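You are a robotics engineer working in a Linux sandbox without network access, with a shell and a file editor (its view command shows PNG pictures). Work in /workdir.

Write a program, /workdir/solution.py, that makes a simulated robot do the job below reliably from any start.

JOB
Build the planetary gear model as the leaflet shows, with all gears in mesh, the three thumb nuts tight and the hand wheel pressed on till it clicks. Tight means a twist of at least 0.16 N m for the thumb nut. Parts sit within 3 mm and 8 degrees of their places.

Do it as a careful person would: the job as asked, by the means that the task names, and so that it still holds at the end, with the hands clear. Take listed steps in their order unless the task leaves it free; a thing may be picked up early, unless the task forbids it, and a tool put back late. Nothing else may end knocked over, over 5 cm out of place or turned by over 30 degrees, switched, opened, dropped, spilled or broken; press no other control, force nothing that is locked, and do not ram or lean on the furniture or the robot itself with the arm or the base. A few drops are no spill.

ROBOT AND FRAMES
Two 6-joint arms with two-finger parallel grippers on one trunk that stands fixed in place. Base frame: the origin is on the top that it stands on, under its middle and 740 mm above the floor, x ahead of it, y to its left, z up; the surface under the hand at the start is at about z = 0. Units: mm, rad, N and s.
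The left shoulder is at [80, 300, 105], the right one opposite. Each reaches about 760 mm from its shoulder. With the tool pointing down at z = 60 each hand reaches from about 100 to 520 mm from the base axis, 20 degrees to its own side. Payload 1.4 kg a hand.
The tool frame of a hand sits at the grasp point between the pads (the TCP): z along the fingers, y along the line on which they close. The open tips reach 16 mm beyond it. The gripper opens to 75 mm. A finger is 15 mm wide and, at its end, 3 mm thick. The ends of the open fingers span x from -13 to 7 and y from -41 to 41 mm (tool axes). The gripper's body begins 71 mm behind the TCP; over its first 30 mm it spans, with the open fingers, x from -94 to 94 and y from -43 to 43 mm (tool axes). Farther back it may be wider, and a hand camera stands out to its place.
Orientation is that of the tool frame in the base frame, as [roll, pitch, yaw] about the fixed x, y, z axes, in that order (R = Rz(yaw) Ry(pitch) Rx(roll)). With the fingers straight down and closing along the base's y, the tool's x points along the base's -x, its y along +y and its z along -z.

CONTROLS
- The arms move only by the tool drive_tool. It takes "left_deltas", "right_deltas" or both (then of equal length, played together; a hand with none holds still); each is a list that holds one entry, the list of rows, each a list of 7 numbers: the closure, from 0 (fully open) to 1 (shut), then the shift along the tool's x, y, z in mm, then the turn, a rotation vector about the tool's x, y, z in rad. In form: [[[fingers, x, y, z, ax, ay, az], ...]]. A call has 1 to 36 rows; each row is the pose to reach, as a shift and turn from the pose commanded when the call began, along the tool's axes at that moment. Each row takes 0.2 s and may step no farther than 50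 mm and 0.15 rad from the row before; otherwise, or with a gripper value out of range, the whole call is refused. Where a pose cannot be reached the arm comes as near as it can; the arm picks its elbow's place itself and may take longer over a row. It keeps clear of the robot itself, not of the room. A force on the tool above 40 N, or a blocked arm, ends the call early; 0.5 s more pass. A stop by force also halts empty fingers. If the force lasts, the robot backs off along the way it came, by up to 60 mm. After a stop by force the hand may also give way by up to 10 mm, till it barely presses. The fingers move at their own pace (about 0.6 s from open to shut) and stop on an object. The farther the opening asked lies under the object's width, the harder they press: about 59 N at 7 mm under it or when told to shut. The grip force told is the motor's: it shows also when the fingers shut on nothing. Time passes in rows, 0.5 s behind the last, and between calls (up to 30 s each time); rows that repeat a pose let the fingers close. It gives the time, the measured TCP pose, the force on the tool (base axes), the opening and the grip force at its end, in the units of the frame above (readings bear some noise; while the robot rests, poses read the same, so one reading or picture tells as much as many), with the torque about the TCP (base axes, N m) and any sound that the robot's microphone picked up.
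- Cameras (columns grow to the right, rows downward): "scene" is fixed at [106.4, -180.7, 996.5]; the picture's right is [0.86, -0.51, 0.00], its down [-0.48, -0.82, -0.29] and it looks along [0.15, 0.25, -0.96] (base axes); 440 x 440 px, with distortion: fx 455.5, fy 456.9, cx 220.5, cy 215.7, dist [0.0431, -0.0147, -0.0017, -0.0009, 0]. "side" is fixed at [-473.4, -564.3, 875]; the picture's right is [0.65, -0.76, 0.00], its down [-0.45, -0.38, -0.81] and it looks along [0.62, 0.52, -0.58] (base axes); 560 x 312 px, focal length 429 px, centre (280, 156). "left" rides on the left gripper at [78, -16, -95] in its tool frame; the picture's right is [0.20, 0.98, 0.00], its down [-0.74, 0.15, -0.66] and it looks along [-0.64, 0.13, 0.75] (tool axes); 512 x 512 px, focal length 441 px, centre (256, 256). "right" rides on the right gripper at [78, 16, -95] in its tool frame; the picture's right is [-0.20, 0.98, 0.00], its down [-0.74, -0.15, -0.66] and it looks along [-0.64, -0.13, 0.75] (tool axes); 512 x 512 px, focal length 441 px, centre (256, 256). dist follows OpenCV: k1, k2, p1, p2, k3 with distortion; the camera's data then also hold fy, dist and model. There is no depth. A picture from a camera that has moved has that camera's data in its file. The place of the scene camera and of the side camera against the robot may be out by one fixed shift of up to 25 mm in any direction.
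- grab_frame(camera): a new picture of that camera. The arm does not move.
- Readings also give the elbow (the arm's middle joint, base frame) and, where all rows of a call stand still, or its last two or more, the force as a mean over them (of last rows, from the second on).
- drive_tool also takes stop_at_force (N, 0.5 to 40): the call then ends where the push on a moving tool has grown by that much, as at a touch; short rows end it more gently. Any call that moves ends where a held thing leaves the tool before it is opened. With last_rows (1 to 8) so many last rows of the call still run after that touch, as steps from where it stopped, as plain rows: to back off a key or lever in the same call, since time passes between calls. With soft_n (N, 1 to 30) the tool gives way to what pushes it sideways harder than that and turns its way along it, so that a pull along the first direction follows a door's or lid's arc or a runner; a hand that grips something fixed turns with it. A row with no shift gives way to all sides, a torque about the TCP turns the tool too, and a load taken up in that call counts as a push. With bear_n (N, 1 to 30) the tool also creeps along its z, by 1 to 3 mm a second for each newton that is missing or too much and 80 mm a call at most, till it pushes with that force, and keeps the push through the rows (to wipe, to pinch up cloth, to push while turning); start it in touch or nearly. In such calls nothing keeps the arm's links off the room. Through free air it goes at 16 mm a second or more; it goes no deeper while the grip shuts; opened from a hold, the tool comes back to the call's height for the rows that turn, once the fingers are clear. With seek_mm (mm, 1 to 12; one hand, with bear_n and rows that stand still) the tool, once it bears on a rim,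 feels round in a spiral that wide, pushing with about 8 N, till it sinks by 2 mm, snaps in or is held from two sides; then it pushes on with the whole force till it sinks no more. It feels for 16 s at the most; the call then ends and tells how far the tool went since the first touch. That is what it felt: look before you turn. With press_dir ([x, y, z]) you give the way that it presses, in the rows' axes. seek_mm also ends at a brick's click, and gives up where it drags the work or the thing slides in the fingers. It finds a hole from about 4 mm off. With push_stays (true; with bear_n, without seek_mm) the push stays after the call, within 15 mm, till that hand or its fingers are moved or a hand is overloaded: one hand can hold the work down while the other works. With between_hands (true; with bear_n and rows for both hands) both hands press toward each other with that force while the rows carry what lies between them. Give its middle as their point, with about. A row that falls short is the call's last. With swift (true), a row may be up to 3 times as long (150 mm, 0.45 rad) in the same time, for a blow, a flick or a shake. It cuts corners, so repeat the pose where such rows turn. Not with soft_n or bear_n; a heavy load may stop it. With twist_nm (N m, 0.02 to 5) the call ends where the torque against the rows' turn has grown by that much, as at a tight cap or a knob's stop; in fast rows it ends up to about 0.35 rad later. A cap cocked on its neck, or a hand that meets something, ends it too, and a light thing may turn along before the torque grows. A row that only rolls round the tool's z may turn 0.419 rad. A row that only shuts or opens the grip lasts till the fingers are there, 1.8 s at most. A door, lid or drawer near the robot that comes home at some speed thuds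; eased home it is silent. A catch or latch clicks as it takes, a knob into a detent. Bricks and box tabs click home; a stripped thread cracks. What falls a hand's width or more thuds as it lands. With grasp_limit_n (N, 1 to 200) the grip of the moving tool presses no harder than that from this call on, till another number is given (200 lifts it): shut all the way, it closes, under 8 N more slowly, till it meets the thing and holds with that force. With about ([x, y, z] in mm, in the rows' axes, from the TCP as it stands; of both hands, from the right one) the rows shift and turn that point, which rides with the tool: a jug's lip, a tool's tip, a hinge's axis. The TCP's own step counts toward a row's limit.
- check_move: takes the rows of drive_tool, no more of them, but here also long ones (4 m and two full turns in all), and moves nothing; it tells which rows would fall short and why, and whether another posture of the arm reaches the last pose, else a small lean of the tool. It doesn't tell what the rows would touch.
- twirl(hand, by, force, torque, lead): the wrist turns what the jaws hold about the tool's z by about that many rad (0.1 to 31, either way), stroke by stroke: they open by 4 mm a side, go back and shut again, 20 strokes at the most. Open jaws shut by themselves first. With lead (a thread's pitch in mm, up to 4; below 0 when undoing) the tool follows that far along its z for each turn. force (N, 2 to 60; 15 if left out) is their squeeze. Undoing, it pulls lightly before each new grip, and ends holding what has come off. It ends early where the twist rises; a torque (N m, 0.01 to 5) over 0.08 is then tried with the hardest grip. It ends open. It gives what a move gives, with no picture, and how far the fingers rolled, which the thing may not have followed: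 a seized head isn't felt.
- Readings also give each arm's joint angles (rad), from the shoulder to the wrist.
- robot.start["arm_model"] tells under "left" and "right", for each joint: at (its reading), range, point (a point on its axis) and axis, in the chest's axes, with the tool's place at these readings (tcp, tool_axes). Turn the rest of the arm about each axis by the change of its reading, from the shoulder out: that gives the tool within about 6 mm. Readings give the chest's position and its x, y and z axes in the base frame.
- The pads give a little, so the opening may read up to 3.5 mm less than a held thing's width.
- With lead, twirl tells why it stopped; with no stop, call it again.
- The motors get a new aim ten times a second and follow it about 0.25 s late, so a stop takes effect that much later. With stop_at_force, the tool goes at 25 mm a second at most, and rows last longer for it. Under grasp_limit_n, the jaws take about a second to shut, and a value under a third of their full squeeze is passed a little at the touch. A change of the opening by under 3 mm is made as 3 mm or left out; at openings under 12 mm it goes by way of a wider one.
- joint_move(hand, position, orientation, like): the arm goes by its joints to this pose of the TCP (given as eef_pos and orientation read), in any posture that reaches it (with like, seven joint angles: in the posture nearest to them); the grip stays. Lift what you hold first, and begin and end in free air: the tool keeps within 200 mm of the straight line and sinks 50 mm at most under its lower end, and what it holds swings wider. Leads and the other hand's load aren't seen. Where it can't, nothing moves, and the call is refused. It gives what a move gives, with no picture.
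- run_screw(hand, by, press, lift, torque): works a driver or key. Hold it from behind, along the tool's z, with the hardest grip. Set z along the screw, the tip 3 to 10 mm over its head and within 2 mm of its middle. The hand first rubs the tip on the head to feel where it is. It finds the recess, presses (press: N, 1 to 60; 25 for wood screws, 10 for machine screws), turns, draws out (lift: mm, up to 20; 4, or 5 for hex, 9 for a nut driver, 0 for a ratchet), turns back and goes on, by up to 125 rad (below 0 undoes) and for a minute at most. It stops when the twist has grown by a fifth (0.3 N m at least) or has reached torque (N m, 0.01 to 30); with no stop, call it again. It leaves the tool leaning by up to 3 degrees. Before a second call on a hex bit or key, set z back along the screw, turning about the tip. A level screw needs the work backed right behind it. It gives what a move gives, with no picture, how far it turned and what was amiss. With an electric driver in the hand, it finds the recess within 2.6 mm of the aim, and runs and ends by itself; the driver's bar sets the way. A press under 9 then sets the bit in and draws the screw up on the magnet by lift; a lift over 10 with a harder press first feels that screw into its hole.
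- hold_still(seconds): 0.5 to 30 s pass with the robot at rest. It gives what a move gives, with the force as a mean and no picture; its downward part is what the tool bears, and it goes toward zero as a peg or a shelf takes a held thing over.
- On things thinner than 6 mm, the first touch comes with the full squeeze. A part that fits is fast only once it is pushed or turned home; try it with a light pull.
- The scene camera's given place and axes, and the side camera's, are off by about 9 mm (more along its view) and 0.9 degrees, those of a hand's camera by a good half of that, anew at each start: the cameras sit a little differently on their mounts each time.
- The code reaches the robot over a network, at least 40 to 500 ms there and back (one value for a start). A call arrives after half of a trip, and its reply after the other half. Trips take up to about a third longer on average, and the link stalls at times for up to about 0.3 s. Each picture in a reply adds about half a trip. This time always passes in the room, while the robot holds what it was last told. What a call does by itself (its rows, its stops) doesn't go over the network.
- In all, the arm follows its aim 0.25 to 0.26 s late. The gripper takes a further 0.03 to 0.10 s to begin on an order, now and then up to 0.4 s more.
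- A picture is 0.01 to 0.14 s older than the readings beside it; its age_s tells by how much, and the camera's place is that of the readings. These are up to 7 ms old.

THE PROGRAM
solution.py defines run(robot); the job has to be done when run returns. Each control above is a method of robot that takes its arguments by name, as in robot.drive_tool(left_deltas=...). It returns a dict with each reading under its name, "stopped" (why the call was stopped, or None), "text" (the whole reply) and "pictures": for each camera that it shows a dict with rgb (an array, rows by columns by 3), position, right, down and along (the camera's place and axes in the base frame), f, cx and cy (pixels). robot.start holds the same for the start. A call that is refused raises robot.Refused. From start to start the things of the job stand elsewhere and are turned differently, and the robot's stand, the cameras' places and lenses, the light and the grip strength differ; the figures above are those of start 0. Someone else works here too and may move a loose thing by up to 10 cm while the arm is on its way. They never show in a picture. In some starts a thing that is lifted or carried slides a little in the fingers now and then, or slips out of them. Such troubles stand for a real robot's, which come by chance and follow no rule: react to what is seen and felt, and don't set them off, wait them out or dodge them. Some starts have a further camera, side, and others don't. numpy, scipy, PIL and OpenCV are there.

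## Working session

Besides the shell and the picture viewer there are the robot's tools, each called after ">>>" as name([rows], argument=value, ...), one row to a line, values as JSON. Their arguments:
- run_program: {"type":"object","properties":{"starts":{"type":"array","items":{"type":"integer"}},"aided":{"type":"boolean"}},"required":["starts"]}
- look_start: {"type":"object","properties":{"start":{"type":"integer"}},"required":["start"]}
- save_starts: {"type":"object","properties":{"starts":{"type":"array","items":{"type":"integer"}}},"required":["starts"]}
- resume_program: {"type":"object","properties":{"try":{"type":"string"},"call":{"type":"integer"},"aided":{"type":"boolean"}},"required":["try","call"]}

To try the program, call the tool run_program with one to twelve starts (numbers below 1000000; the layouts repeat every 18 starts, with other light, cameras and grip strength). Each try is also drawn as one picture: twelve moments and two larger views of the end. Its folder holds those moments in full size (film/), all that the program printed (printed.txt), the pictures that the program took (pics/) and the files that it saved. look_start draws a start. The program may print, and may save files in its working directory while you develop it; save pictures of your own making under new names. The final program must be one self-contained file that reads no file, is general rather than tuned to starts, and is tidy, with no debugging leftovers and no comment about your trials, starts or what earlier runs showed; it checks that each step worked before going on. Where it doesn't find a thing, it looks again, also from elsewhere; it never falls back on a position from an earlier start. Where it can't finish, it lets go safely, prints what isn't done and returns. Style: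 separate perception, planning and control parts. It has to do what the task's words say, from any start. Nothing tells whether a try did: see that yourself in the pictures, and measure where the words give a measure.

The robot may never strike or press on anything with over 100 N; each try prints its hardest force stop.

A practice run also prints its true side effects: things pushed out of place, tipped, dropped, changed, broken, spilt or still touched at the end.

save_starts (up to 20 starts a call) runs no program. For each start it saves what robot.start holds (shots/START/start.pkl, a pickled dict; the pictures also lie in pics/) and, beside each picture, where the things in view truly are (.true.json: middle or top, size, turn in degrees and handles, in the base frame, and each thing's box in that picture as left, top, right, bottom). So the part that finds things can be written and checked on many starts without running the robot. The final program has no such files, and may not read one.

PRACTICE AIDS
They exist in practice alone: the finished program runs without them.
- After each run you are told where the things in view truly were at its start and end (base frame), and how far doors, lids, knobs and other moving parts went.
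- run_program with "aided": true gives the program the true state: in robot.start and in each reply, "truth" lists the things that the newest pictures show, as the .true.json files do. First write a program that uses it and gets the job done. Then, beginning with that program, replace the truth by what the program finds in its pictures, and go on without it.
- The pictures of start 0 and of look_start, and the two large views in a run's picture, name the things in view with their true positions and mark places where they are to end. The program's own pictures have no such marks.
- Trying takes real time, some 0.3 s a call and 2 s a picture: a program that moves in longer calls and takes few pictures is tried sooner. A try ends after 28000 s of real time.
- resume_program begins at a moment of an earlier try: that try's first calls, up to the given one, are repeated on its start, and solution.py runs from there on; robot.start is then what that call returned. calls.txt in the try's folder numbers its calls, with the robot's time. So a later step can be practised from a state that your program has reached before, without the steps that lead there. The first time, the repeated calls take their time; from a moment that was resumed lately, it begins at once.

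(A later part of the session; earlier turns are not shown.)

```bash
cd /workdir && cat src/30_vision.py
```

```text
# ======================================================================
# Perception: edges in pictures, and shapes fitted to them
# ======================================================================

def sample(image, uv):
    grid = uv.reshape(uv.shape[0], -1, 2).astype(np.float32)
    return cv2.remap(image, grid, None, cv2.INTER_LINEAR, borderMode=cv2.BORDER_REPLICATE).reshape(*uv.shape[:-1], -1)


def oriented_edges(image):
    """Twelve maps of how plain an edge is, from 0 to 1; the normal of map k points at k * 15 degrees."""
    gx, gy = (cv2.Scharr(image, -1, *d, scale=1 / 32) for d in ((1, 0), (0, 1)))
    xx, xy, yy = (cv2.transform(a * b, np.full((1, 3), 1 / 3)) for a, b in ((gx, gx), (gx, gy), (gy, gy)))
    across = np.array([np.sqrt(np.maximum(c * c * xx + 2 * c * s * xy + s * s * yy, 0))
                       for c, s, _ in np.float32([ray(k * PI / 12) for k in range(12)])])
    grade = np.maximum(across - np.roll(across, 6, 0) - 0.5, 0) / (cv2.blur(image.mean(2), (3, 3)) + 25)
    return grade / (grade + 0.05)


def smeared(maps, blur):
    reach = cv2.getStructuringElement(cv2.MORPH_ELLIPSE, (2 * (blur // 2) + 1,) * 2)
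    return np.array([cv2.GaussianBlur(cv2.dilate(m, reach), (0, 0), 0.6 * blur) for m in maps])


@dataclass
class Fit:
    """A shape fitted to a picture. The edges' cost of a twist x from `pose` is x'Hx - 2b'x."""
    pose: np.ndarray        # in the camera's frame
    H: np.ndarray
    b: np.ndarray
    score: float            # how well the visible outline lies on edges, 0 to 1
    seen: float             # the share of the outline that is in view


class Picture:
    def __init__(self, frame, balance=1.0):
        self.frame, self.rgb, self.f = frame, frame["rgb"], frame["f"]
        self.centre = np.array([frame["cx"], frame["cy"]]) - 0.5
        axes = np.stack([frame["right"], frame["down"], frame["along"]], 1)
        self.reported = pose(Rotation.from_matrix(axes).as_matrix(), frame["position"])
        self.clear = np.ones(self.rgb.shape[:2], bool)
        self.balance, self.maps = balance, {}

    @cached_property
    def image(self):
        return cv2.GaussianBlur(np.float32(self.rgb * self.balance), (0, 0), 0.6)

    @cached_property
    def slopes(self):
        return [cv2.Scharr(self.image, -1, *d, scale=1 / 32) for d in ((1, 0), (0, 1))]

    @cached_property
    def light(self):
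        return cv2.GaussianBlur(self.image.mean(2), (0, 0), 2)

    def forget(self):
        """Frees the memory that the derived images take."""
        self.maps = {}
        for name in ("image", "slopes", "light"):
            self.__dict__.pop(name, None)

    def project(self, points):
        return self.centre + self.f * points[..., :2] / np.maximum(points[..., 2:], 1)

    def mask_gripper(self, mount, opening):
        pieces = [[(x, y, z) for x in (8, -60) for y in (-60, 60) for z in (-64, -85)]]
        for side in (1, -1):
            pieces += [on_finger(p, side, opening) for p in (FINGER[1:6], np.r_[FINGER[[0, 1, 5, 6, 7]], FINGER_ROOT])]
        mask = np.zeros(self.clear.shape, np.uint8)
        for piece in pieces:
            cv2.fillConvexPoly(mask, cv2.convexHull(np.round(self.project(apply(inverse(mount), piece))).astype(np.int32)), 1)
        self.clear = cv2.dilate(mask, np.ones((7, 7), np.uint8)) == 0

    def shows(self, uv):
        size = np.array(self.clear.shape[::-1])
        at = np.clip(np.round(uv), 0, size - 1).astype(int)
        return ((at > 1) & (at < size - 2)).all(-1) & self.clear[at[..., 1], at[..., 0]]

    def trace(self, T, edges):
        """Edges as points in the camera's frame, their pixels and their normals in the picture."""
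        points = apply(T, edges[:, :3])
        uv = self.project(points)
        t = self.project(points + 0.1 * edges[:, 3:] @ T[:3, :3].T) - uv
        return points, uv, t[:, ::-1] * (-1, 1) / (norm(t, axis=1)[:, None] + 1e-9)

    def contrast(self, uv, normal, along=(0.0,), dark=False):
        """Strength of the edges with these normals at these pixels: raw, and graded from 0 to 1.

        With `dark`, only edges count whose darker side is the one the normal points to."""
        tangent = normal[..., ::-1] * (-1, 1)
        gx, gy = (np.mean([sample(g, uv + k * tangent) for k in along], 0) for g in self.slopes)
        across, aslant = (np.sqrt(np.mean((gx * d[..., :1] + gy * d[..., 1:]) ** 2, -1)) for d in (normal, tangent))
        grade = np.maximum(across - aslant - 0.4, 0) / (sample(self.light, uv)[..., 0] + 25)
        if dark:
            grade *= np.sum(gx * normal[..., :1] + gy * normal[..., 1:], -1) < 0
        return across, grade / (grade + 0.04) * self.shows(uv)

    def nearest_edges(self, uv, normal, reach, dark):
        """For each pixel, the offset along its normal to the likeliest edge, and that edge's grade."""
        steps = np.arange(-reach - 0.5, reach + 0.51, 0.5)
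        raw, grade = self.contrast(uv[:, None] + steps[:, None] * normal[:, None], normal[:, None], (-1, 0, 1), dark)
        a, b, c = raw[:, :-2], raw[:, 1:-1], raw[:, 2:]
        grade = grade[:, 1:-1] * ((b >= a) & (b > c))
        offset = steps[1:-1] + np.clip(0.25 * (a - c) / np.minimum(a - 2 * b + c, -1e-6), -0.5, 0.5)
        best = np.arange(len(uv)), np.argmax(grade * np.exp(-(offset / reach) ** 2), 1)
        return offset[best], grade[best]

    def visible(self, shape, T, others=(), spacing=3.0, slop=1.0):
        """The edges of a shape at T that should be in view, and their share of its outline."""
        eye = inverse(T)[:3, 3]
        edges = shape.outline(eye, spacing * norm(eye) / self.f)
        points = apply(T, edges[:, :3])
        keep = self.shows(self.project(points)) & (points[:, 2] > 20)
        for other, place in others:
            back = inverse(place)
            keep &= ~other.hides(apply(back, points), back[:3, 3], slop)
        return edges[keep], keep.mean() if len(keep) else 0.0

    def sensitivity(self, T, edges, points, normal):
        """How far each edge moves along its normal, in pixels, for a twist of the shape."""
        g = self.f / points[:, 2:] * np.c_[normal, -np.sum(normal * points[:, :2], 1) / points[:, 2]] @ T[:3, :3]
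        return np.c_[g, np.cross(edges[:, :3], g)]

    def edge_maps(self, blur):
        if blur not in self.maps:
            self.maps[blur] = smeared(self.edge_maps(0), blur) if blur else oriented_edges(self.image) * self.clear
        return self.maps[blur]

    def search(self, shape, T, covariance, others=(), count=400):
        """The pose near T at which a shape meets most edges, found by a shrinking random search."""
        edges = self.visible(shape, T, others)[0]
        if len(edges) < 6:
            return T
        edges = edges[np.linspace(0, len(edges) - 1, min(len(edges), 140)).astype(int)]
        points, _, normal = self.trace(T, edges)
        J = self.sensitivity(T, edges, points, normal)
        stiffness, prior = J.T @ J / len(J), np.linalg.inv(covariance)
        spread = np.sqrt(np.trace(stiffness @ covariance))
        facing = np.round(bearing_of(normal.T) * 12 / PI).astype(int) % 12
        random = np.random.default_rng(0)
        x = random.standard_normal((3 * count, 6)) @ np.linalg.cholesky(covariance).T
        for blur in [b for b in (6, 6, 4, 4) if b < 0.6 * spread] + [2, 2, 1, 1]:
            turned = np.einsum("kij,nj->kni", Rotation.from_rotvec(x[:, 3:]).as_matrix(), edges[:, :3], optimize=True)
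            at = np.clip(np.round(self.project(apply(T, turned + x[:, None, :3]))), 0, self.clear.shape[0] - 1).astype(int)
            score = self.edge_maps(blur)[facing, at[..., 1], at[..., 0]].mean(1) - 0.003 * np.sum(x @ prior * x, 1)
            best = x[np.argsort(-score)[:count // 16]]
            stride = np.linalg.cholesky(np.linalg.inv(stiffness / (0.4 * blur) ** 2 + 4 * prior))
            x = np.r_[best, np.repeat(best, 16, 0) + random.standard_normal((16 * len(best), 6)) @ stride.T]
        return T @ from_twist(best[0])

    def fit(self, shape, T, prior, reaches=(4, 3, 2, 2), others=(), mean=None):
        """Fits a shape's pose to the edges near it; `prior` is the information about `mean`, in the shape's frame."""
        mean = T if mean is None else mean
        for reach in reaches:
            edges, seen = self.visible(shape, T, others)
            if len(edges) < 6:
                return Fit(T, np.zeros((6, 6)), np.zeros(6), 0.0, 0.0)
            points, uv, normal = self.trace(T, edges)
            offset, grade = self.nearest_edges(uv, normal, reach, shape.dark)
            J = self.sensitivity(T, edges, points, normal)
            x, away, scale = np.zeros(6), to_twist(inverse(mean) @ T), max(0.6, 0.3 * reach)
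            for _ in range(4):
                weight = grade / (1 + ((offset - J @ x) / scale) ** 2) ** 2 / scale ** 2
                H, b = J.T @ (J * weight[:, None]), J.T @ (weight * offset)
                x = np.linalg.solve(H + prior, b - prior @ away)
            T = T @ from_twist(x)
        return Fit(T, H, b - H @ x, np.mean(grade * np.exp(-0.5 * ((offset - J @ x) / 0.8) ** 2)), seen)


def nominal_mount(side):
    """Where a hand's camera is meant to sit, in the tool's frame."""
    s = 1 if side == "left" else -1
    right, along = np.array([0.203 * s, 0.979, 0]), np.array([-0.643, 0.1333 * s, 0.754])
    return pose(Rotation.from_matrix(np.stack([right, np.cross(along, right), along], 1)).as_matrix(), (77.8, -16 * s, -94.5))


def measure_mount(pictures, side, opening):
    """Where the camera really sits, from the outline of the dark fingers in its pictures."""
    picture = Picture({**pictures[0].frame, "rgb": np.mean([p.rgb for p in pictures], 0)})
    fingers, nominal = Fingers(opening), inverse(nominal_mount(side))
    steps = np.arange(-50.0, 51, 2)
    shifts = np.array(list(itertools.product(steps, steps)))
    light = np.log(picture.image.mean(2) + 15)
    back = adjoint(nominal)
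    prior = back.T @ information(5, 5, 5, 0.006, 0.006, 0.006) @ back
    fits = []
    for depth in (-8, 0, 8):
        T = shift(z=depth) @ nominal
        _, uv, normal = picture.trace(T, picture.visible(fingers, T, spacing=8)[0])
        outside, inside = (sample(light, uv[:, None] + shifts + k * normal[:, None]) for k in (-5, 5))
        T = shift(*shifts[np.tanh(2 * (outside - inside)).mean(0).argmax()] * 130 / picture.f) @ T
        fits.append(picture.fit(fingers, T, prior, (10, 7, 5, 4, 3, 2, 2), mean=nominal))
    return inverse(max(fits, key=lambda f: f.score).pose)


class Ground:
    """A picture laid flat on a level plane, to search it for the faces of parts."""
    RANGE = 480.0

    def __init__(self, picture, camera, z, grain):
        self.z, self.grain = z, grain
        corners = np.array([(u, v, 1.0) for u in (-0.58, 0.58) for v in (-0.58, 0, 0.58)]) @ camera[:3, :3].T
        corners *= ((camera[2, 3] - z) / np.maximum(-corners[:, 2], 0.05))[:, None]
        corners = camera[:2, 3] + corners[:, :2] * np.minimum(1, self.RANGE / norm(corners, axis=1))[:, None]
        self.origin = corners.min(0) - 30
        x, y = np.meshgrid(*(np.arange(a, b, grain) for a, b in zip(self.origin, corners.max(0) + 30)))
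        points = apply(inverse(camera), np.dstack([x, y, z + 0 * x]))
        uv = picture.project(points)
        self.shown = (picture.shows(uv) & (points[..., 2] > 20) & (norm(points, axis=2) < self.RANGE)).astype(np.float32)
        self.rgb = sample(cv2.GaussianBlur(picture.image, (0, 0), 0.6 * grain), uv)
        self.grades = oriented_edges(self.rgb) * self.shown

    def total(self, maps, offsets):
        """The mean of these maps, each read at its offset from every cell."""
        cells = np.round(offsets / self.grain).astype(int)
        h, w = self.shown.shape
        out = np.zeros((h, w), np.float32)
        for source, (i, j) in zip(maps, cells):
            if abs(i) < w and abs(j) < h:
                out[max(-j, 0):h - max(j, 0), max(-i, 0):w - max(i, 0)] += source[max(j, 0):h + min(j, 0), max(i, 0):w + min(i, 0)]
        return out / len(cells)

    def search(self, edges, spots, colour, turns, blur, least, count):
        """Poses of the best matches to a face that has these edges, and this colour at these spots."""
        grades = smeared(self.grades, blur)
        colour = np.float32(colour(self.rgb)) * self.shown
        scores = []
        for turn in turns:
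            R = rz(turn).T
            facing = np.round((bearing_of(edges[:, 3:].T) + turn + PI / 2) * 12 / PI).astype(int) % 12
            at = (edges[:, :3] @ R)[:, :2]
            if turn == turns[0] or len(turns) > 4:
                shown = np.maximum(self.total([self.shown] * len(at), at), 0.65)
                tint = self.total([colour] * len(spots), (spots @ R)[:, :2]) / shown
            scores.append(self.total([grades[k] for k in facing], at) / shown * np.minimum(tint, 1))
        best, which = np.max(scores, 0), np.argmax(scores, 0)
        found = []
        while len(found) < count and best.max() > least:
            j, i = np.unravel_index(best.argmax(), best.shape)
            found.append(pose(rz(turns[which[j, i]]), (*(self.origin + self.grain * np.array([i, j])), self.z)))
            cv2.circle(best, (int(i), int(j)), int(min(np.abs(edges[:, :2]).max(), 30) / self.grain) + 1, 0, -1)
        return found


def ramp(x, low, high):
    return np.clip((x - low) / (high - low), 0, 1)


def find_base(picture, camera, base, loose, others=()):
    """The best fit of the base anywhere in a picture, or None. `loose` allows for an uncalibrated camera."""
    ground = Ground(picture, camera, base.levels[0], 3.0)
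    bright = np.percentile(ground.rgb.max(2)[ground.shown > 0], 75)

    def slate(rgb):
        return ramp(rgb.max(2) / bright, 1.0, 0.72) * ramp(rgb.min(2) / (rgb.max(2) + 8), 0.5, 0.65)

    square = repeated(line((75, -70, 0), (75, 70, 0), 16), 4)
    spots = np.r_[square[::2, :3] * 0.8, square[1::3, :3] * 0.5]
    prior = information(12, 12, 12, 0.05, 0.05, 0.06) if loose else information(8, 8, 2, 0.01, 0.01, 0.06)
    fits = []
    for T in ground.search(square, spots, slate, np.arange(0, PI / 2, PI / 36), 3 if loose else 2, 0.1, 2):
        for k in range(4):
            start = inverse(camera) @ T @ pose(rz(k * PI / 2))
            start = picture.search(base, start, np.linalg.inv(prior), others)
            fits.append(picture.fit(base, start, prior, (5, 4, 3, 2, 2), others))
    best = max(fits, key=lambda f: f.score * min(f.seen, 0.6), default=None)
    return best if best and best.score > (0.45 if loose else 0.38) and best.seen > 0.55 else None


def red(rgb):
    return ramp(rgb[..., 1] / (rgb[..., 0] + 1), 0.66, 0.45) * ramp(rgb[..., 0], 20, 40)


def yellow(rgb):
    return ramp((rgb[..., 1] - rgb[..., 2]) / (rgb[..., 0] + 10), 0.27, 0.42)


def white(rgb):
    return ramp(rgb[..., 2] / (rgb[..., 0] + 1), 0.55, 0.72) * ramp(rgb.min(-1), 50, 90)


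def black(rgb):
    return ramp(rgb.max(-1), 85, 45)


def blue(rgb):
    return ramp(rgb[..., 2] / (rgb[..., 0] + 10), 1.25, 1.7)


def brass(rgb):
    return np.maximum(yellow(rgb), ramp(rgb[..., 0], 130, 200) * ramp(rgb[..., 2] / (rgb[..., 0] + 1), 1.02, 0.92))


def any_colour(rgb):
    return np.ones(rgb.shape[:-1])


# For each part, the large ones first: the colour of its face, the radius of a circle there
# that has this colour, and the height at which to look for the face.
LOOKS = {RING: (blue, 62.0, 26), BRIDGE: (any_colour, 13.0, 26), WHEEL: (red, 14.0, 26), SUN: (red, 12.0, 12),
         PLANET: (yellow, 11.0, 12), BEARING: (red, 7.7, 20), NUT: (brass, 8.0, 20), SPACER: (white, 6.8, 12),
         SLEEVE: (black, 3.0, 20)}


def face_height(shape):
    return shape.face or shape.height


def colour_match(picture, shape, T):
    """How well a shape at T (in the camera's frame) has its colour, from 0 to 1."""
    colour, radius, _ = LOOKS[shape]
    spots = arc(radius, face_height(shape), radius / 4)
    if shape in (NUT, SLEEVE):
        colour = yellow if shape is NUT else black
        spots = arc(shape.radius, (shape.foot + shape.height) / 2, 1.0, bearing_of(inverse(T)[:3, 3]), 1.8)
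    uv = picture.project(apply(T, spots[:, :3]))
    uv = uv[picture.shows(uv)]
    return float(colour(sample(picture.image, uv[None])).mean()) if len(uv) else 0.5


def steepness(T):
    """The sine of the angle at which the camera looks down on the face of a shape at T."""
    return inverse(T)[2, 3] / norm(T[:3, 3])


def fit_shape(picture, shape, T, covariance, others=(), shaded=False):
    """Fits a shape that is believed to be at T, with this covariance. Colours count unless it is in the hand's shade."""
    covariance = np.array(covariance)
    if not shape.period:
        covariance[5] = covariance[:, 5] = 0
        covariance[5, 5] = 1e-8
    start = picture.search(shape, T, covariance, others)
    fit = picture.fit(shape, start, np.linalg.inv(covariance), (3, 2, 2), others, T)
    if steepness(fit.pose) < 0.25 or shape in LOOKS and not shaded and colour_match(picture, shape, fit.pose) < 0.4:
        fit.score *= 0.5
    return fit


def detect(picture, camera, shapes, wanted, others=(), raised=0.0):
    """Finds parts of these shapes that `others` do not account for, at poses for which `wanted` holds."""
    grounds, found, others = {}, [], list(others)
    for shape in (s for s in LOOKS if s in shapes):
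        colour, radius, z = LOOKS[shape]
        z, grain = z + raised, 2.0 if shape.radius > 21 else 1.25
        if (z, grain) not in grounds:
            grounds[z, grain] = Ground(picture, camera, z, grain)
        edges = shape.edges(1000 * UP, 1.0)
        edges = edges[np.abs(edges[:, 2] - face_height(shape) + 0.7) < 0.8]
        edges = edges[np.linspace(0, len(edges) - 1, 48).astype(int)]
        turns = np.arange(0, shape.period, PI / 24) if shape.period else [0.0]
        for T in grounds[z, grain].search(edges, arc(radius, 0, radius / 2)[:, :3], colour, turns, 2, 0.2, 7):
            T = T @ shift(z=-face_height(shape))
            start = inverse(camera) @ T
            if not wanted(shape, T) or picture.visible(shape, start, others, slop=2.5)[1] < 0.5:
                continue
            sight = (T[:3, 3] - camera[:3, 3]) @ T[:3, :3] / (camera[2, 3] - z)
            covariance = np.diag([1.5, 1.5, 1.0, 0.015, 0.015, 0.1]) ** 2 + np.pad(25 * np.outer(sight, sight), (0, 3))
            fit = fit_shape(picture, shape, start, covariance, others)
            if fit.score < 0.66:
                leaning = fit_shape(picture, shape, start, covariance + np.diag([2, 2, 2, 0.2, 0.2, 0]) ** 2, others)
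                fit = leaning if leaning.score > fit.score + 0.08 else fit
            if fit.score > 0.5 and fit.seen > 0.6 and wanted(shape, camera @ fit.pose):
                found.append((shape, fit))
                others.append((shape, fit.pose))
    return found
```

```bash
cd /workdir && cat src/40_map.py src/45_scene.py
```

```text
# ======================================================================
# Perception: one estimate of the arms' true kinematics and of where things lie
# ======================================================================

class ArmModel:
    """An arm's linkage with the errors that its readings do not show."""

    SPREAD = dict(offset=[0.05] * 6, gain=[0.01] * 6, sag=[1e-6, 0.005, 0.005, 0.015, 0.02, 1e-6], play=[0.002] * 6,
                  stretch=[1.5] * 3, foot=[15, 15, 15, 0.007, 0.007], mount=[0.4, 0.3, 0.4, 0.002, 0.002, 0.002])
    SIGMA = np.concatenate(list(SPREAD.values()))
    MIDDLE = np.array([0.0, -1.0, 1.3, -0.3, 0.0, 0.0])
    PLAY = 0.0015

    def __init__(self, linkage, side, mount):
        self.linkage, self.side, self.seen_mount = linkage, side, mount
        self.balance = np.ones(3)       # gains that make grey things grey in its camera
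        self.set(np.zeros(len(self.SIGMA)))

    def set(self, x):
        self.x = x
        parts = np.split(x * self.SIGMA, np.cumsum([len(v) for v in self.SPREAD.values()])[:-1])
        self.offset, self.gain, self.sag, self.play, self.stretch, foot, mount = parts
        self.stand = shift(*self.linkage.foot) @ from_twist(np.r_[foot, 0]) @ shift(*-self.linkage.foot)
        self.mount = self.seen_mount @ from_twist(mount)

    def load(self, u):
        """The torque of the arm's own weight about each joint, roughly, in N m."""
        T, axes, points = self.linkage.chain(u)
        centres = np.r_[(points[1:4] + points[2:5]) / 2, [0.7 * points[5] + 0.3 * T[:3, 3]]]
        carried = np.array([1.2, 1.0, 0.5, 1.0]) * (np.array([1, 2, 3, 5]) >= np.arange(6)[:, None])
        lever = carried @ centres - carried.sum(1)[:, None] * points
        return np.sum(np.cross(lever, -0.00981 * UP) * axes, 1)

    def joint_error(self, u, slack, load):
        return self.offset + self.gain * (u - self.MIDDLE) + self.sag * load + self.play * slack

    def tool(self, u, slack):
        """The tool's true pose at these joint readings; `slack` (-1 to 1) tells which way each joint last moved."""
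        return self.stand @ self.linkage.chain(u + self.joint_error(u, slack, self.load(u)), self.stretch)[0]

    def readings(self, T, slack=0.0):
        """The joint readings at which the tool is truly at T, or None."""
        true = u = self.linkage.angles(inverse(self.stand) @ T, self.stretch)
        if true is None:
            return None
        for _ in range(2):
            u = true - self.joint_error(u, slack, self.load(u))
        return u

    def camera(self, u, slack, load):
        """The camera's pose, and how the errors move it (as twists in the world's frame)."""
        T, axes, points = self.linkage.chain(u + self.joint_error(u, slack, load), self.stretch)
        C = self.stand @ T @ self.mount
        joints = np.c_[np.cross(points, axes), axes].T
        links = np.diff(points[1:5], axis=0)
        arm = np.c_[joints, joints * (u - self.MIDDLE), joints * load, joints * slack,
                    np.c_[links / norm(links, axis=1)[:, None], np.zeros((3, 3))].T]
        J = np.c_[adjoint(self.stand) @ arm, adjoint(shift(*self.linkage.foot))[:, :5], adjoint(C)]
        return C, J * self.SIGMA


@dataclass(eq=False)
class Thing:
    shape: Shape
    pose: np.ndarray
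    level: float = None     # the height of what it lies flat on, if that is known
    scores: dict = field(default_factory=dict)

    @property
    def position(self):
        return self.pose[:3, 3]


@dataclass(eq=False)
class View:
    """One picture: the arm's state, what was fitted in it, and the error that is the picture's own."""
    arm: ArmModel
    u: np.ndarray
    slack: np.ndarray
    picture: Picture
    fits: dict = field(default_factory=dict)
    jitter: np.ndarray = field(default_factory=lambda: np.zeros(6))
    number: object = field(default_factory=object)

    @property
    def tool(self):
        return self.arm.tool(self.u, self.slack) @ from_twist(self.jitter)

    @property
    def camera(self):
        return self.tool @ self.arm.mount


class Map:
    """Least-squares estimate over all views. Older views are folded into a Gaussian prior."""

    JITTER = information(0.35, 0.35, 0.35, 0.0018, 0.0018, 0.0018)
    FLOOR = np.diag([0.05, 0.05, 0.05, 0.002, 0.002, 0.002]) ** 2

    def __init__(self, arms):
        self.arms, self.things, self.views = list(arms), [], []
        size = len(self.arms) * len(ArmModel.SIGMA)
        self.H, self.b, self.covariance = np.eye(size), np.zeros(size), np.eye(size)
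        self.anchors = {}

    def columns(self, item):
        n = len(ArmModel.SIGMA)
        if isinstance(item, ArmModel):
            return n * self.arms.index(item) + np.arange(n)
        return n * len(self.arms) + 6 * self.things.index(item) + np.arange(6)

    def add(self, shape, T, spread=(30, 30, 30, 0.5, 0.5, 0.5)):
        thing = Thing(shape, T, shape.levels[0] if isinstance(shape, Base) else None)
        self.things.append(thing)
        self.anchors[thing] = T
        self.H, self.b, self.covariance = np.pad(self.H, (0, 6)), np.pad(self.b, (0, 6)), np.pad(self.covariance, (0, 6))
        self.H[-6:, -6:], self.covariance[-6:, -6:] = information(*spread), np.diag(np.square(spread))
        return thing

    def remove(self, thing):
        """Drops a thing, but keeps what it has told about the arms."""
        if any(thing in view.fits for view in self.views):
            self.fold()
        out = self.columns(thing)
        self.add_rest(thing, self.H, self.b, self.state()[out])
        keep = np.setdiff1d(np.arange(len(self.b)), out)
        gain = self.H[np.ix_(keep, out)] @ np.linalg.inv(self.H[np.ix_(out, out)])
        self.H, self.b = self.H[np.ix_(keep, keep)] - gain @ self.H[np.ix_(out, keep)], self.b[keep] - gain @ self.b[out]
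        self.covariance = self.covariance[np.ix_(keep, keep)]
        self.things.remove(thing)
        del self.anchors[thing]

    def state(self):
        return np.concatenate([arm.x for arm in self.arms] + [to_twist(inverse(self.anchors[t]) @ t.pose) for t in self.things])

    def add_rest(self, thing, H, b, at=np.zeros(6)):
        """Adds the belief that a thing lies flat on its level; `at` is the state in which it has its present pose."""
        if thing.level is not None:
            R = thing.pose[:3, :3]
            J = np.zeros((3, 6))
            J[0, :3], J[1:, 3:] = R[2] / 0.25, -(R @ skew(UP))[:2] / 0.002
            miss = np.r_[(thing.level - thing.position[2]) / 0.25, -R[:2, 2] / 0.002]
            c = self.columns(thing)
            H[np.ix_(c, c)] += J.T @ J
            b[c] += J.T @ (miss + J @ at)

    def choose_levels(self, H, b):
        """Decides from the pictures alone which parts lie flat, and on what."""
        covariance = np.linalg.inv(H)
        step = covariance @ b
        for thing in (t for t in self.things if not isinstance(t.shape, Base)):
            c = self.columns(thing)
            T = thing.pose @ from_twist(step[c])
            doubt = np.sqrt(np.diag(covariance)[c])
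            level = min(thing.shape.levels, key=lambda z: abs(z - T[2, 3]))
            flat = doubt[2] < 1.3 and abs(level - T[2, 3]) < 2 and tilt_of(T) < 0.035 + 2 * min(norm(doubt[3:5]), 0.025)
            thing.level = level if flat else None

    def equations(self, view):
        """The normal equations of a view: over its jitter, then its arm and its things."""
        C, arm = view.arm.camera(view.u, view.slack, view.arm.load(view.u))
        moves = np.c_[adjoint(C @ inverse(view.arm.mount)), arm]
        C = view.camera
        n = moves.shape[1]
        H, b = np.zeros((n + 6 * len(view.fits),) * 2), np.zeros(n + 6 * len(view.fits))
        for k, (thing, fit) in enumerate(view.fits.items()):
            soften = np.linalg.inv(np.eye(6) + fit.H @ self.FLOOR)
            Hk, bk = soften @ fit.H, soften @ fit.b
            error = to_twist(inverse(fit.pose) @ inverse(C) @ thing.pose)
            weight = 1 / np.sqrt(1 + error @ Hk @ error / 30)
            J = np.c_[-adjoint(inverse(thing.pose)) @ moves, np.eye(6)]
            c = np.r_[:n, n + 6 * k:n + 6 * k + 6]
            H[np.ix_(c, c)] += weight * J.T @ Hk @ J
            b[c] += weight * J.T @ (bk - Hk @ error)
        weight = 1 / (1 + view.jitter @ self.JITTER @ view.jitter / 50)
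        H[:6, :6] += weight * self.JITTER
        b[:6] -= weight * self.JITTER @ view.jitter
        own = np.linalg.solve(H[:6, :6], np.c_[H[:6, 6:], b[:6]])
        columns = np.concatenate([self.columns(item) for item in [view.arm, *view.fits]])
        return columns, H[6:, 6:] - H[6:, :6] @ own[:, :-1], b[6:] - H[6:, :6] @ own[:, -1], own

    def solve(self, rounds=2):
        for _ in range(rounds):
            H, b = self.H.copy(), self.b - self.H @ self.state()
            parts = [self.equations(view) for view in self.views]
            for c, Hv, bv, _ in parts:
                H[np.ix_(c, c)] += Hv
                b[c] += bv
            for thing in (t for t in self.things if isinstance(t.shape, Base)):
                self.add_rest(thing, H, b)
            self.choose_levels(H, b)
            for thing in (t for t in self.things if not isinstance(t.shape, Base)):
                self.add_rest(thing, H, b)
            step = np.linalg.solve(H, b)
            for arm in self.arms:
                arm.set(arm.x + step[self.columns(arm)])
            for thing in self.things:
                thing.pose = thing.pose @ from_twist(step[self.columns(thing)])
            for view, (c, _, _, own) in zip(self.views, parts):
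                view.jitter = view.jitter + own[:, -1] - own[:, :-1] @ step[c]
        self.covariance = np.linalg.inv(H)

    def fold(self):
        """Moves all open views into the prior."""
        self.b = self.b - self.H @ self.state()
        self.anchors = {thing: thing.pose for thing in self.things}
        for c, Hv, bv, _ in map(self.equations, self.views):
            self.H[np.ix_(c, c)] += Hv
            self.b[c] += bv
        self.b += self.H @ self.state()
        self.views = []

    def doubt(self, view, thing):
        """Covariance of a thing's pose against a view's camera, in the thing's frame."""
        C, arm = view.arm.camera(view.u, view.slack, view.arm.load(view.u))
        back = adjoint(inverse(thing.pose))
        J, K = np.c_[-back @ arm, np.eye(6)], back @ adjoint(C @ inverse(view.arm.mount))
        c = np.r_[self.columns(view.arm), self.columns(thing)]
        return J @ self.covariance[np.ix_(c, c)] @ J.T + K @ np.linalg.inv(self.JITTER) @ K.T


def trust(thing):
    """The evidence that a part is where the map has it."""
    return sum(max(score - 0.5, -0.12) for score in thing.scores.values())


class Floor:
    """What the table top looks like from above: bare, covered by a wooden board, or neither."""
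    ORIGIN, GRAIN, SIZE = np.array([-60.0, -700.0]), 3.0, (240, 480)

    def __init__(self):
        self.votes = np.zeros((3, *self.SIZE), np.float32)
        self.points = np.dstack([*np.indices(self.SIZE) * self.GRAIN + self.ORIGIN[:, None, None], np.full(self.SIZE, 4.0)])

    def add(self, view):
        points = apply(inverse(view.camera), self.points)
        uv = view.picture.project(points)
        weight = view.picture.shows(uv) * (points[..., 2] > 20) * ramp(norm(points, axis=2), 450, 200) ** 2
        r, g, b = np.moveaxis(sample(view.picture.image, uv), 2, 0) + 1
        wood = (b / r < 0.7) & (g / r < 0.9) & (g / r > 0.55) & (r > 35)
        bare = (np.abs(b / r - 1) < 0.22) & (np.abs(g / r - 1) < 0.14) & (r > 45)
        self.votes += weight * np.array([bare, wood, ~(wood | bare)])

    def at(self, grid, points):
        cells = np.clip(np.round((np.asarray(points)[..., :2] - self.ORIGIN) / self.GRAIN).astype(int), 0, np.array(self.SIZE) - 1)
        return grid[cells[..., 0], cells[..., 1]]

    def heights(self):
        wood = np.uint8(self.votes[1] > self.votes[0])
        wood = cv2.morphologyEx(cv2.morphologyEx(wood, cv2.MORPH_OPEN, np.ones((3, 3))), cv2.MORPH_CLOSE, np.ones((13, 13)))
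        return 6.0 * cv2.morphologyEx(wood, cv2.MORPH_OPEN, np.ones((17, 17)))

    def coverage(self):
        return cv2.blur(np.minimum(self.votes.sum(0), 1), (41, 41))

    def room(self):
        """The distance from each cell to the nearest one that is not bare table."""
        bare = np.uint8(self.votes[0] > self.votes[1] + self.votes[2])
        return self.GRAIN * cv2.distanceTransform(cv2.morphologyEx(bare, cv2.MORPH_CLOSE, np.ones((2, 2))), cv2.DIST_L2, 3)


class Room:
    """The furniture round the work: the bench to its left, the leaflet behind it and the wall to its right."""

    def __init__(self):
        self.middle = self.bench = None
        self.doubt = 22.0       # how far the bench may be from where it is taken to be

    def place(self, base):
        self.middle, self.bench = base[:2], shift(base[0], base[1] + 410, Bench.top)

    def find_bench(self, views):
        spread = np.diag([16, 12, 1, 0.003, 0.003, 0.03]) ** 2
        fits = [(fit_shape(v.picture, Bench(), inverse(v.camera) @ self.bench, spread), v) for v in views
                if norm(v.camera[:2, 3] - self.bench[:2, 3]) < 260]
        fits = [(fit, v) for fit, v in fits if fit.seen > 0.35 and fit.score > 0.25]
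        if fits:
            fit, view = max(fits, key=lambda item: item[0].score)
            self.bench, self.doubt = view.camera @ fit.pose, 3.0

    def gap(self, points):
        """How far these points keep from the furniture."""
        if self.middle is None:
            return np.inf
        x, y, z = (apply(inverse(self.bench), points) + (self.doubt, self.doubt, 0)).T
        bench, upon_bench = np.max([-x, -y, z], 0), np.max([55 - x, 30 - y, z - 150], 0)
        x, y, z = (points - (*self.middle, 0)).T
        return np.min([bench, upon_bench, np.maximum(200 + 0.2 * z - x, np.abs(y - 50) - 240), y + 600])

    def overlap(self, point, radius):
        """How far a circle round a point has to move to the right to be clear of the bench."""
        if self.middle is None:
            return 0.0
        x, y, _ = apply(inverse(self.bench), point) + self.doubt
        return max(0.0, y + np.sqrt(radius ** 2 - min(x, 0) ** 2)) if x > -radius else 0.0


class Scene:
    """Keeps track of the base and of the loose parts through the views of both hands."""

    def __init__(self, arms):
        self.map, self.floor, self.room = Map(arms), Floor(), Room()
        self.model, self.base = Base(), None
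        self.greys = {}         # for each calibrated arm, the colours in which its camera saw the slate
        self.misses = []        # places at which a part was not there to be taken

    @property
    def parts(self):
        return [thing for thing in self.map.things if thing is not self.base]

    def bodies(self, but=None):
        """Everything known to stand about, as (shape, pose)."""
        return [(t.shape, t.pose) for t in self.map.things if t is not but and (t is self.base or trust(t) > 0)]

    def in_front(self, view, but=None, extra=()):
        """The bodies near a view's line of sight, in the camera's frame."""
        back = inverse(view.camera)
        bodies = [(shape, back @ T) for shape, T in [*self.bodies(but), *extra]]
        return [(shape, T) for shape, T in bodies if T[2, 3] > 0 and (np.abs(T[:2, 3]) < 0.6 * T[2, 3] + 1.5 * shape.radius).all()]

    def track(self, view, thing, extra=(), least=0.6):
        """Fits a known thing where it should be in a view. None if it is not in sight."""
        T = inverse(view.camera) @ thing.pose
        if norm(T[:3, 3]) > (600 if thing is self.base else 430) or steepness(T) < 0.3:
            return None
        others = self.in_front(view, thing, extra)
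        if view.picture.visible(thing.shape, T, others)[1] < least:
            return None
        slack = (0.5, 0.5, 0.5, 0, 0, 0) if thing is self.base else (1.5, 1.5, 1.5, 0.01, 0.01, 0.01)
        return fit_shape(view.picture, thing.shape, T, 4 * self.map.doubt(view, thing) + np.diag(slack) ** 2, others)

    def observe(self, view, extra=(), parts=None):
        """Refines the map with what a view shows of the base and of these parts (of all, if none are named)."""
        if view not in self.map.views:
            self.map.views.append(view)
        if view.arm not in self.greys and not self.calibrate(view):
            return
        for group in ([self.base], self.parts if parts is None else parts):
            for thing in (t for t in group if t not in view.fits):
                fit = self.track(view, thing, extra, 0.2 if thing is self.base else 0.35 if thing.shape.radius > 40 else 0.6)
                if fit:
                    thing.scores[view.number] = fit.score
                    if fit.score > (0.35 if thing is self.base else 0.48):
                        view.fits[thing] = fit
            self.map.solve(1)
        if self.base in view.fits and not self.model.mounted:
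            self.balance(view)

    def calibrate(self, view):
        """Ties an arm to the map by a first sight of the base."""
        fit = find_base(view.picture, view.camera, self.model, loose=True)
        if fit:
            self.base = self.base or self.map.add(self.model, view.camera @ fit.pose)
            view.fits[self.base], self.greys[view.arm] = fit, []
            self.map.solve(4)
            self.room.place(self.base.position)
        return fit is not None

    def refind_base(self, view, extra=(), anywhere=False):
        """Looks for a base that has been moved: close by, or anywhere in the view. Tells whether it is found."""
        others = self.in_front(view, self.base, extra)
        spread = (8, 8, 1, 0.005, 0.005, 0.08)
        fit = fit_shape(view.picture, self.model, inverse(view.camera) @ self.base.pose, np.diag(spread) ** 2, others)
        if fit.score < 0.38 and anywhere:
            fit = find_base(view.picture, view.camera, self.model, False, others) or fit
        if fit.score < 0.38 or fit.seen < 0.2:
            return False
        view.fits[self.renew(self.base, spread, view.camera @ fit.pose)] = fit
        self.map.views += [view] * (view not in self.map.views)
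        self.map.solve(2)
        return True

    def balance(self, view):
        uv = view.picture.project(apply(view.fits[self.base].pose, arc(58, 0, 10)[:, :3]))
        uv = uv[view.picture.shows(uv)]
        if len(uv) > 15:
            grey = np.median(sample(view.picture.rgb, uv[None])[0], 0) + 1.0
            self.greys[view.arm].append(grey / grey.mean())
            view.arm.balance = 1 / np.median(self.greys[view.arm], 0)

    def explore(self, view, shapes, raised=0.0):
        """Adds the parts of these shapes that a view shows and the map lacks: on the table, or raised on the base."""
        def wanted(shape, T):
            known = any(t.shape is shape and norm(t.position[:2] - T[:2, 3]) < 1.5 * shape.radius for t in self.parts)
            supported = not raised or norm(T[:2, 3] - self.base.position[:2]) < 100
            return not known and supported and -10 < T[2, 3] - raised < 32 and tilt_of(T) < 0.8 and -50 < T[0, 3] < 600

        for shape, fit in detect(view.picture, view.camera, shapes, wanted, self.in_front(view), raised):
            thing = self.map.add(shape, view.camera @ fit.pose, (10, 10, 10, 0.2, 0.2, 0.2))
            thing.scores[view.number], view.fits[thing] = fit.score, fit
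        self.map.solve(2)

    def note_part(self, shape, T):
        """Enters a part that a hand has left at T."""
        self.map.add(shape, T, (2, 2, 1, 0.01, 0.01, 0.03)).scores[None] = 1.5

    def missed(self, thing):
        """How often a hand has failed to take a part at this place."""
        return sum(norm(place[:2] - thing.position[:2]) < 8 for place in self.misses)

    def discard(self, thing):
        for view in self.map.views:
            view.fits.pop(thing, None)
        self.map.remove(thing)

    def weed(self):
        """Checks all parts against all open views, and drops those that these do not bear out."""
        for _ in range(2):
            for view in self.map.views:
                self.observe(view)
                view.picture.forget()
            kept = []
            for thing in sorted(self.parts, key=trust, reverse=True):
                clash = any(max(t.shape.radius, thing.shape.radius) < 25 and norm(t.position - thing.position)
                            < 0.8 * (t.shape.radius + thing.shape.radius) for t in kept)
                if trust(thing) > 0 and not clash:
                    kept.append(thing)
                else:
                    self.discard(thing)

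    def settle(self):
        """Notes what the open views show of the table top, and closes them."""
        for view in self.map.views:
            if view.arm in self.greys:
                self.floor.add(view)
                view.picture.forget()
        self.map.fold()

    def renew(self, thing, spread, T=None):
        """Allows for a thing having been moved by about this much, or to T. Gives its new entry in the map."""
        new = self.map.add(thing.shape, thing.pose if T is None else T, spread)
        new.scores = dict(thing.scores)
        self.base = new if thing is self.base else self.base
        self.map.remove(thing)
        return new

    def fit_held(self, view, load):
        """Measures how a part lies in the fingers; it may have slid since it was taken."""
        back, others = inverse(view.arm.mount), self.in_front(view)
        others = [(shape, T) for shape, T in others if shape is self.model]
        to_part = adjoint(pose(load.expected[:3, :3].T))
        firm, slid = (to_part @ np.diag(s) ** 2 @ to_part.T for s in ((0.8, 0.5, 0.7, 0.008, 0.02, 0.05), (4, 1, 4, 0.03, 0.15, 0.15)))
        fit = fit_shape(view.picture, load.shape, back @ load.expected, firm, others, shaded=True)
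        other = fit_shape(view.picture, load.shape, back @ load.pose, slid, others, shaded=True)
        if other.score > fit.score + 0.05:
            fit, load.expected = other, view.arm.mount @ other.pose
        if fit.score > 0.28:
            load.pose = view.arm.mount @ fit.pose
        return fit

    def fit_mounted(self, view, shape, seat, extra=(), turn=0.02, lift=1.0):
        """Fits a part near a seat on the base. Gives its pose in the base's frame, and the fit."""
        rest = Base()
        rest.mounted = [(s, T) for s, T in self.model.mounted if s is not shape or norm(T[:3, 3] - seat[:3, 3]) > 1]
        base = inverse(view.camera) @ self.base.pose
        others = [(rest, base)] + [(s, inverse(view.camera) @ T) for s, T in extra]
        fit = fit_shape(view.picture, shape, base @ seat, np.diag([0.6, 0.6, lift, 0.02 * lift, 0.02 * lift, turn]) ** 2, others, shaded=True)
        return inverse(base) @ fit.pose, fit

    def find_on_pin(self, view, shape, seat, top):
        """The pose, in the base's frame, of a part that is on its pin at any height up to `top`. None if it is not seen."""
        best, least = None, 0.36
        for z in np.arange(0, top - seat[2, 3] + 2, 3):
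            T, fit = self.fit_mounted(view, shape, shift(z=z) @ seat, turn=0.15, lift=1.5)
            if fit.score > least and fit.seen > 0.25:
                best, least = pose(rz(yaw_of(T)), (*seat[:2, 3], T[2, 3])), fit.score + 0.06 * (z == 0)
        return best

    def fit_gears(self, view, extra=()):
        """Measures how the mounted gears are turned. Gives the seats of those in view, each with whether its gear is on it."""
        seats = []
        for k, (shape, T) in enumerate(self.model.mounted):
            if shape in (SUN, PLANET):
                found, fit = self.fit_mounted(view, shape, T, extra, turn=0.15, lift=0.3)
                if fit.score > 0.4 and fit.seen > 0.2:
                    self.model.mounted[k] = shape, pose(rz(yaw_of(found)), T[:3, 3])
                if fit.seen > 0.35 and shape is PLANET:
                    seats.append((k, fit.score > 0.28 and found[2, 3] < T[2, 3] + 1.3))
        return seats


@dataclass
class Load:
    """A part in a hand: its pose in the tool's frame as measured, and as the grasp lets one expect."""
    shape: Shape
    pose: np.ndarray
    expected: np.ndarray
    width: float
```

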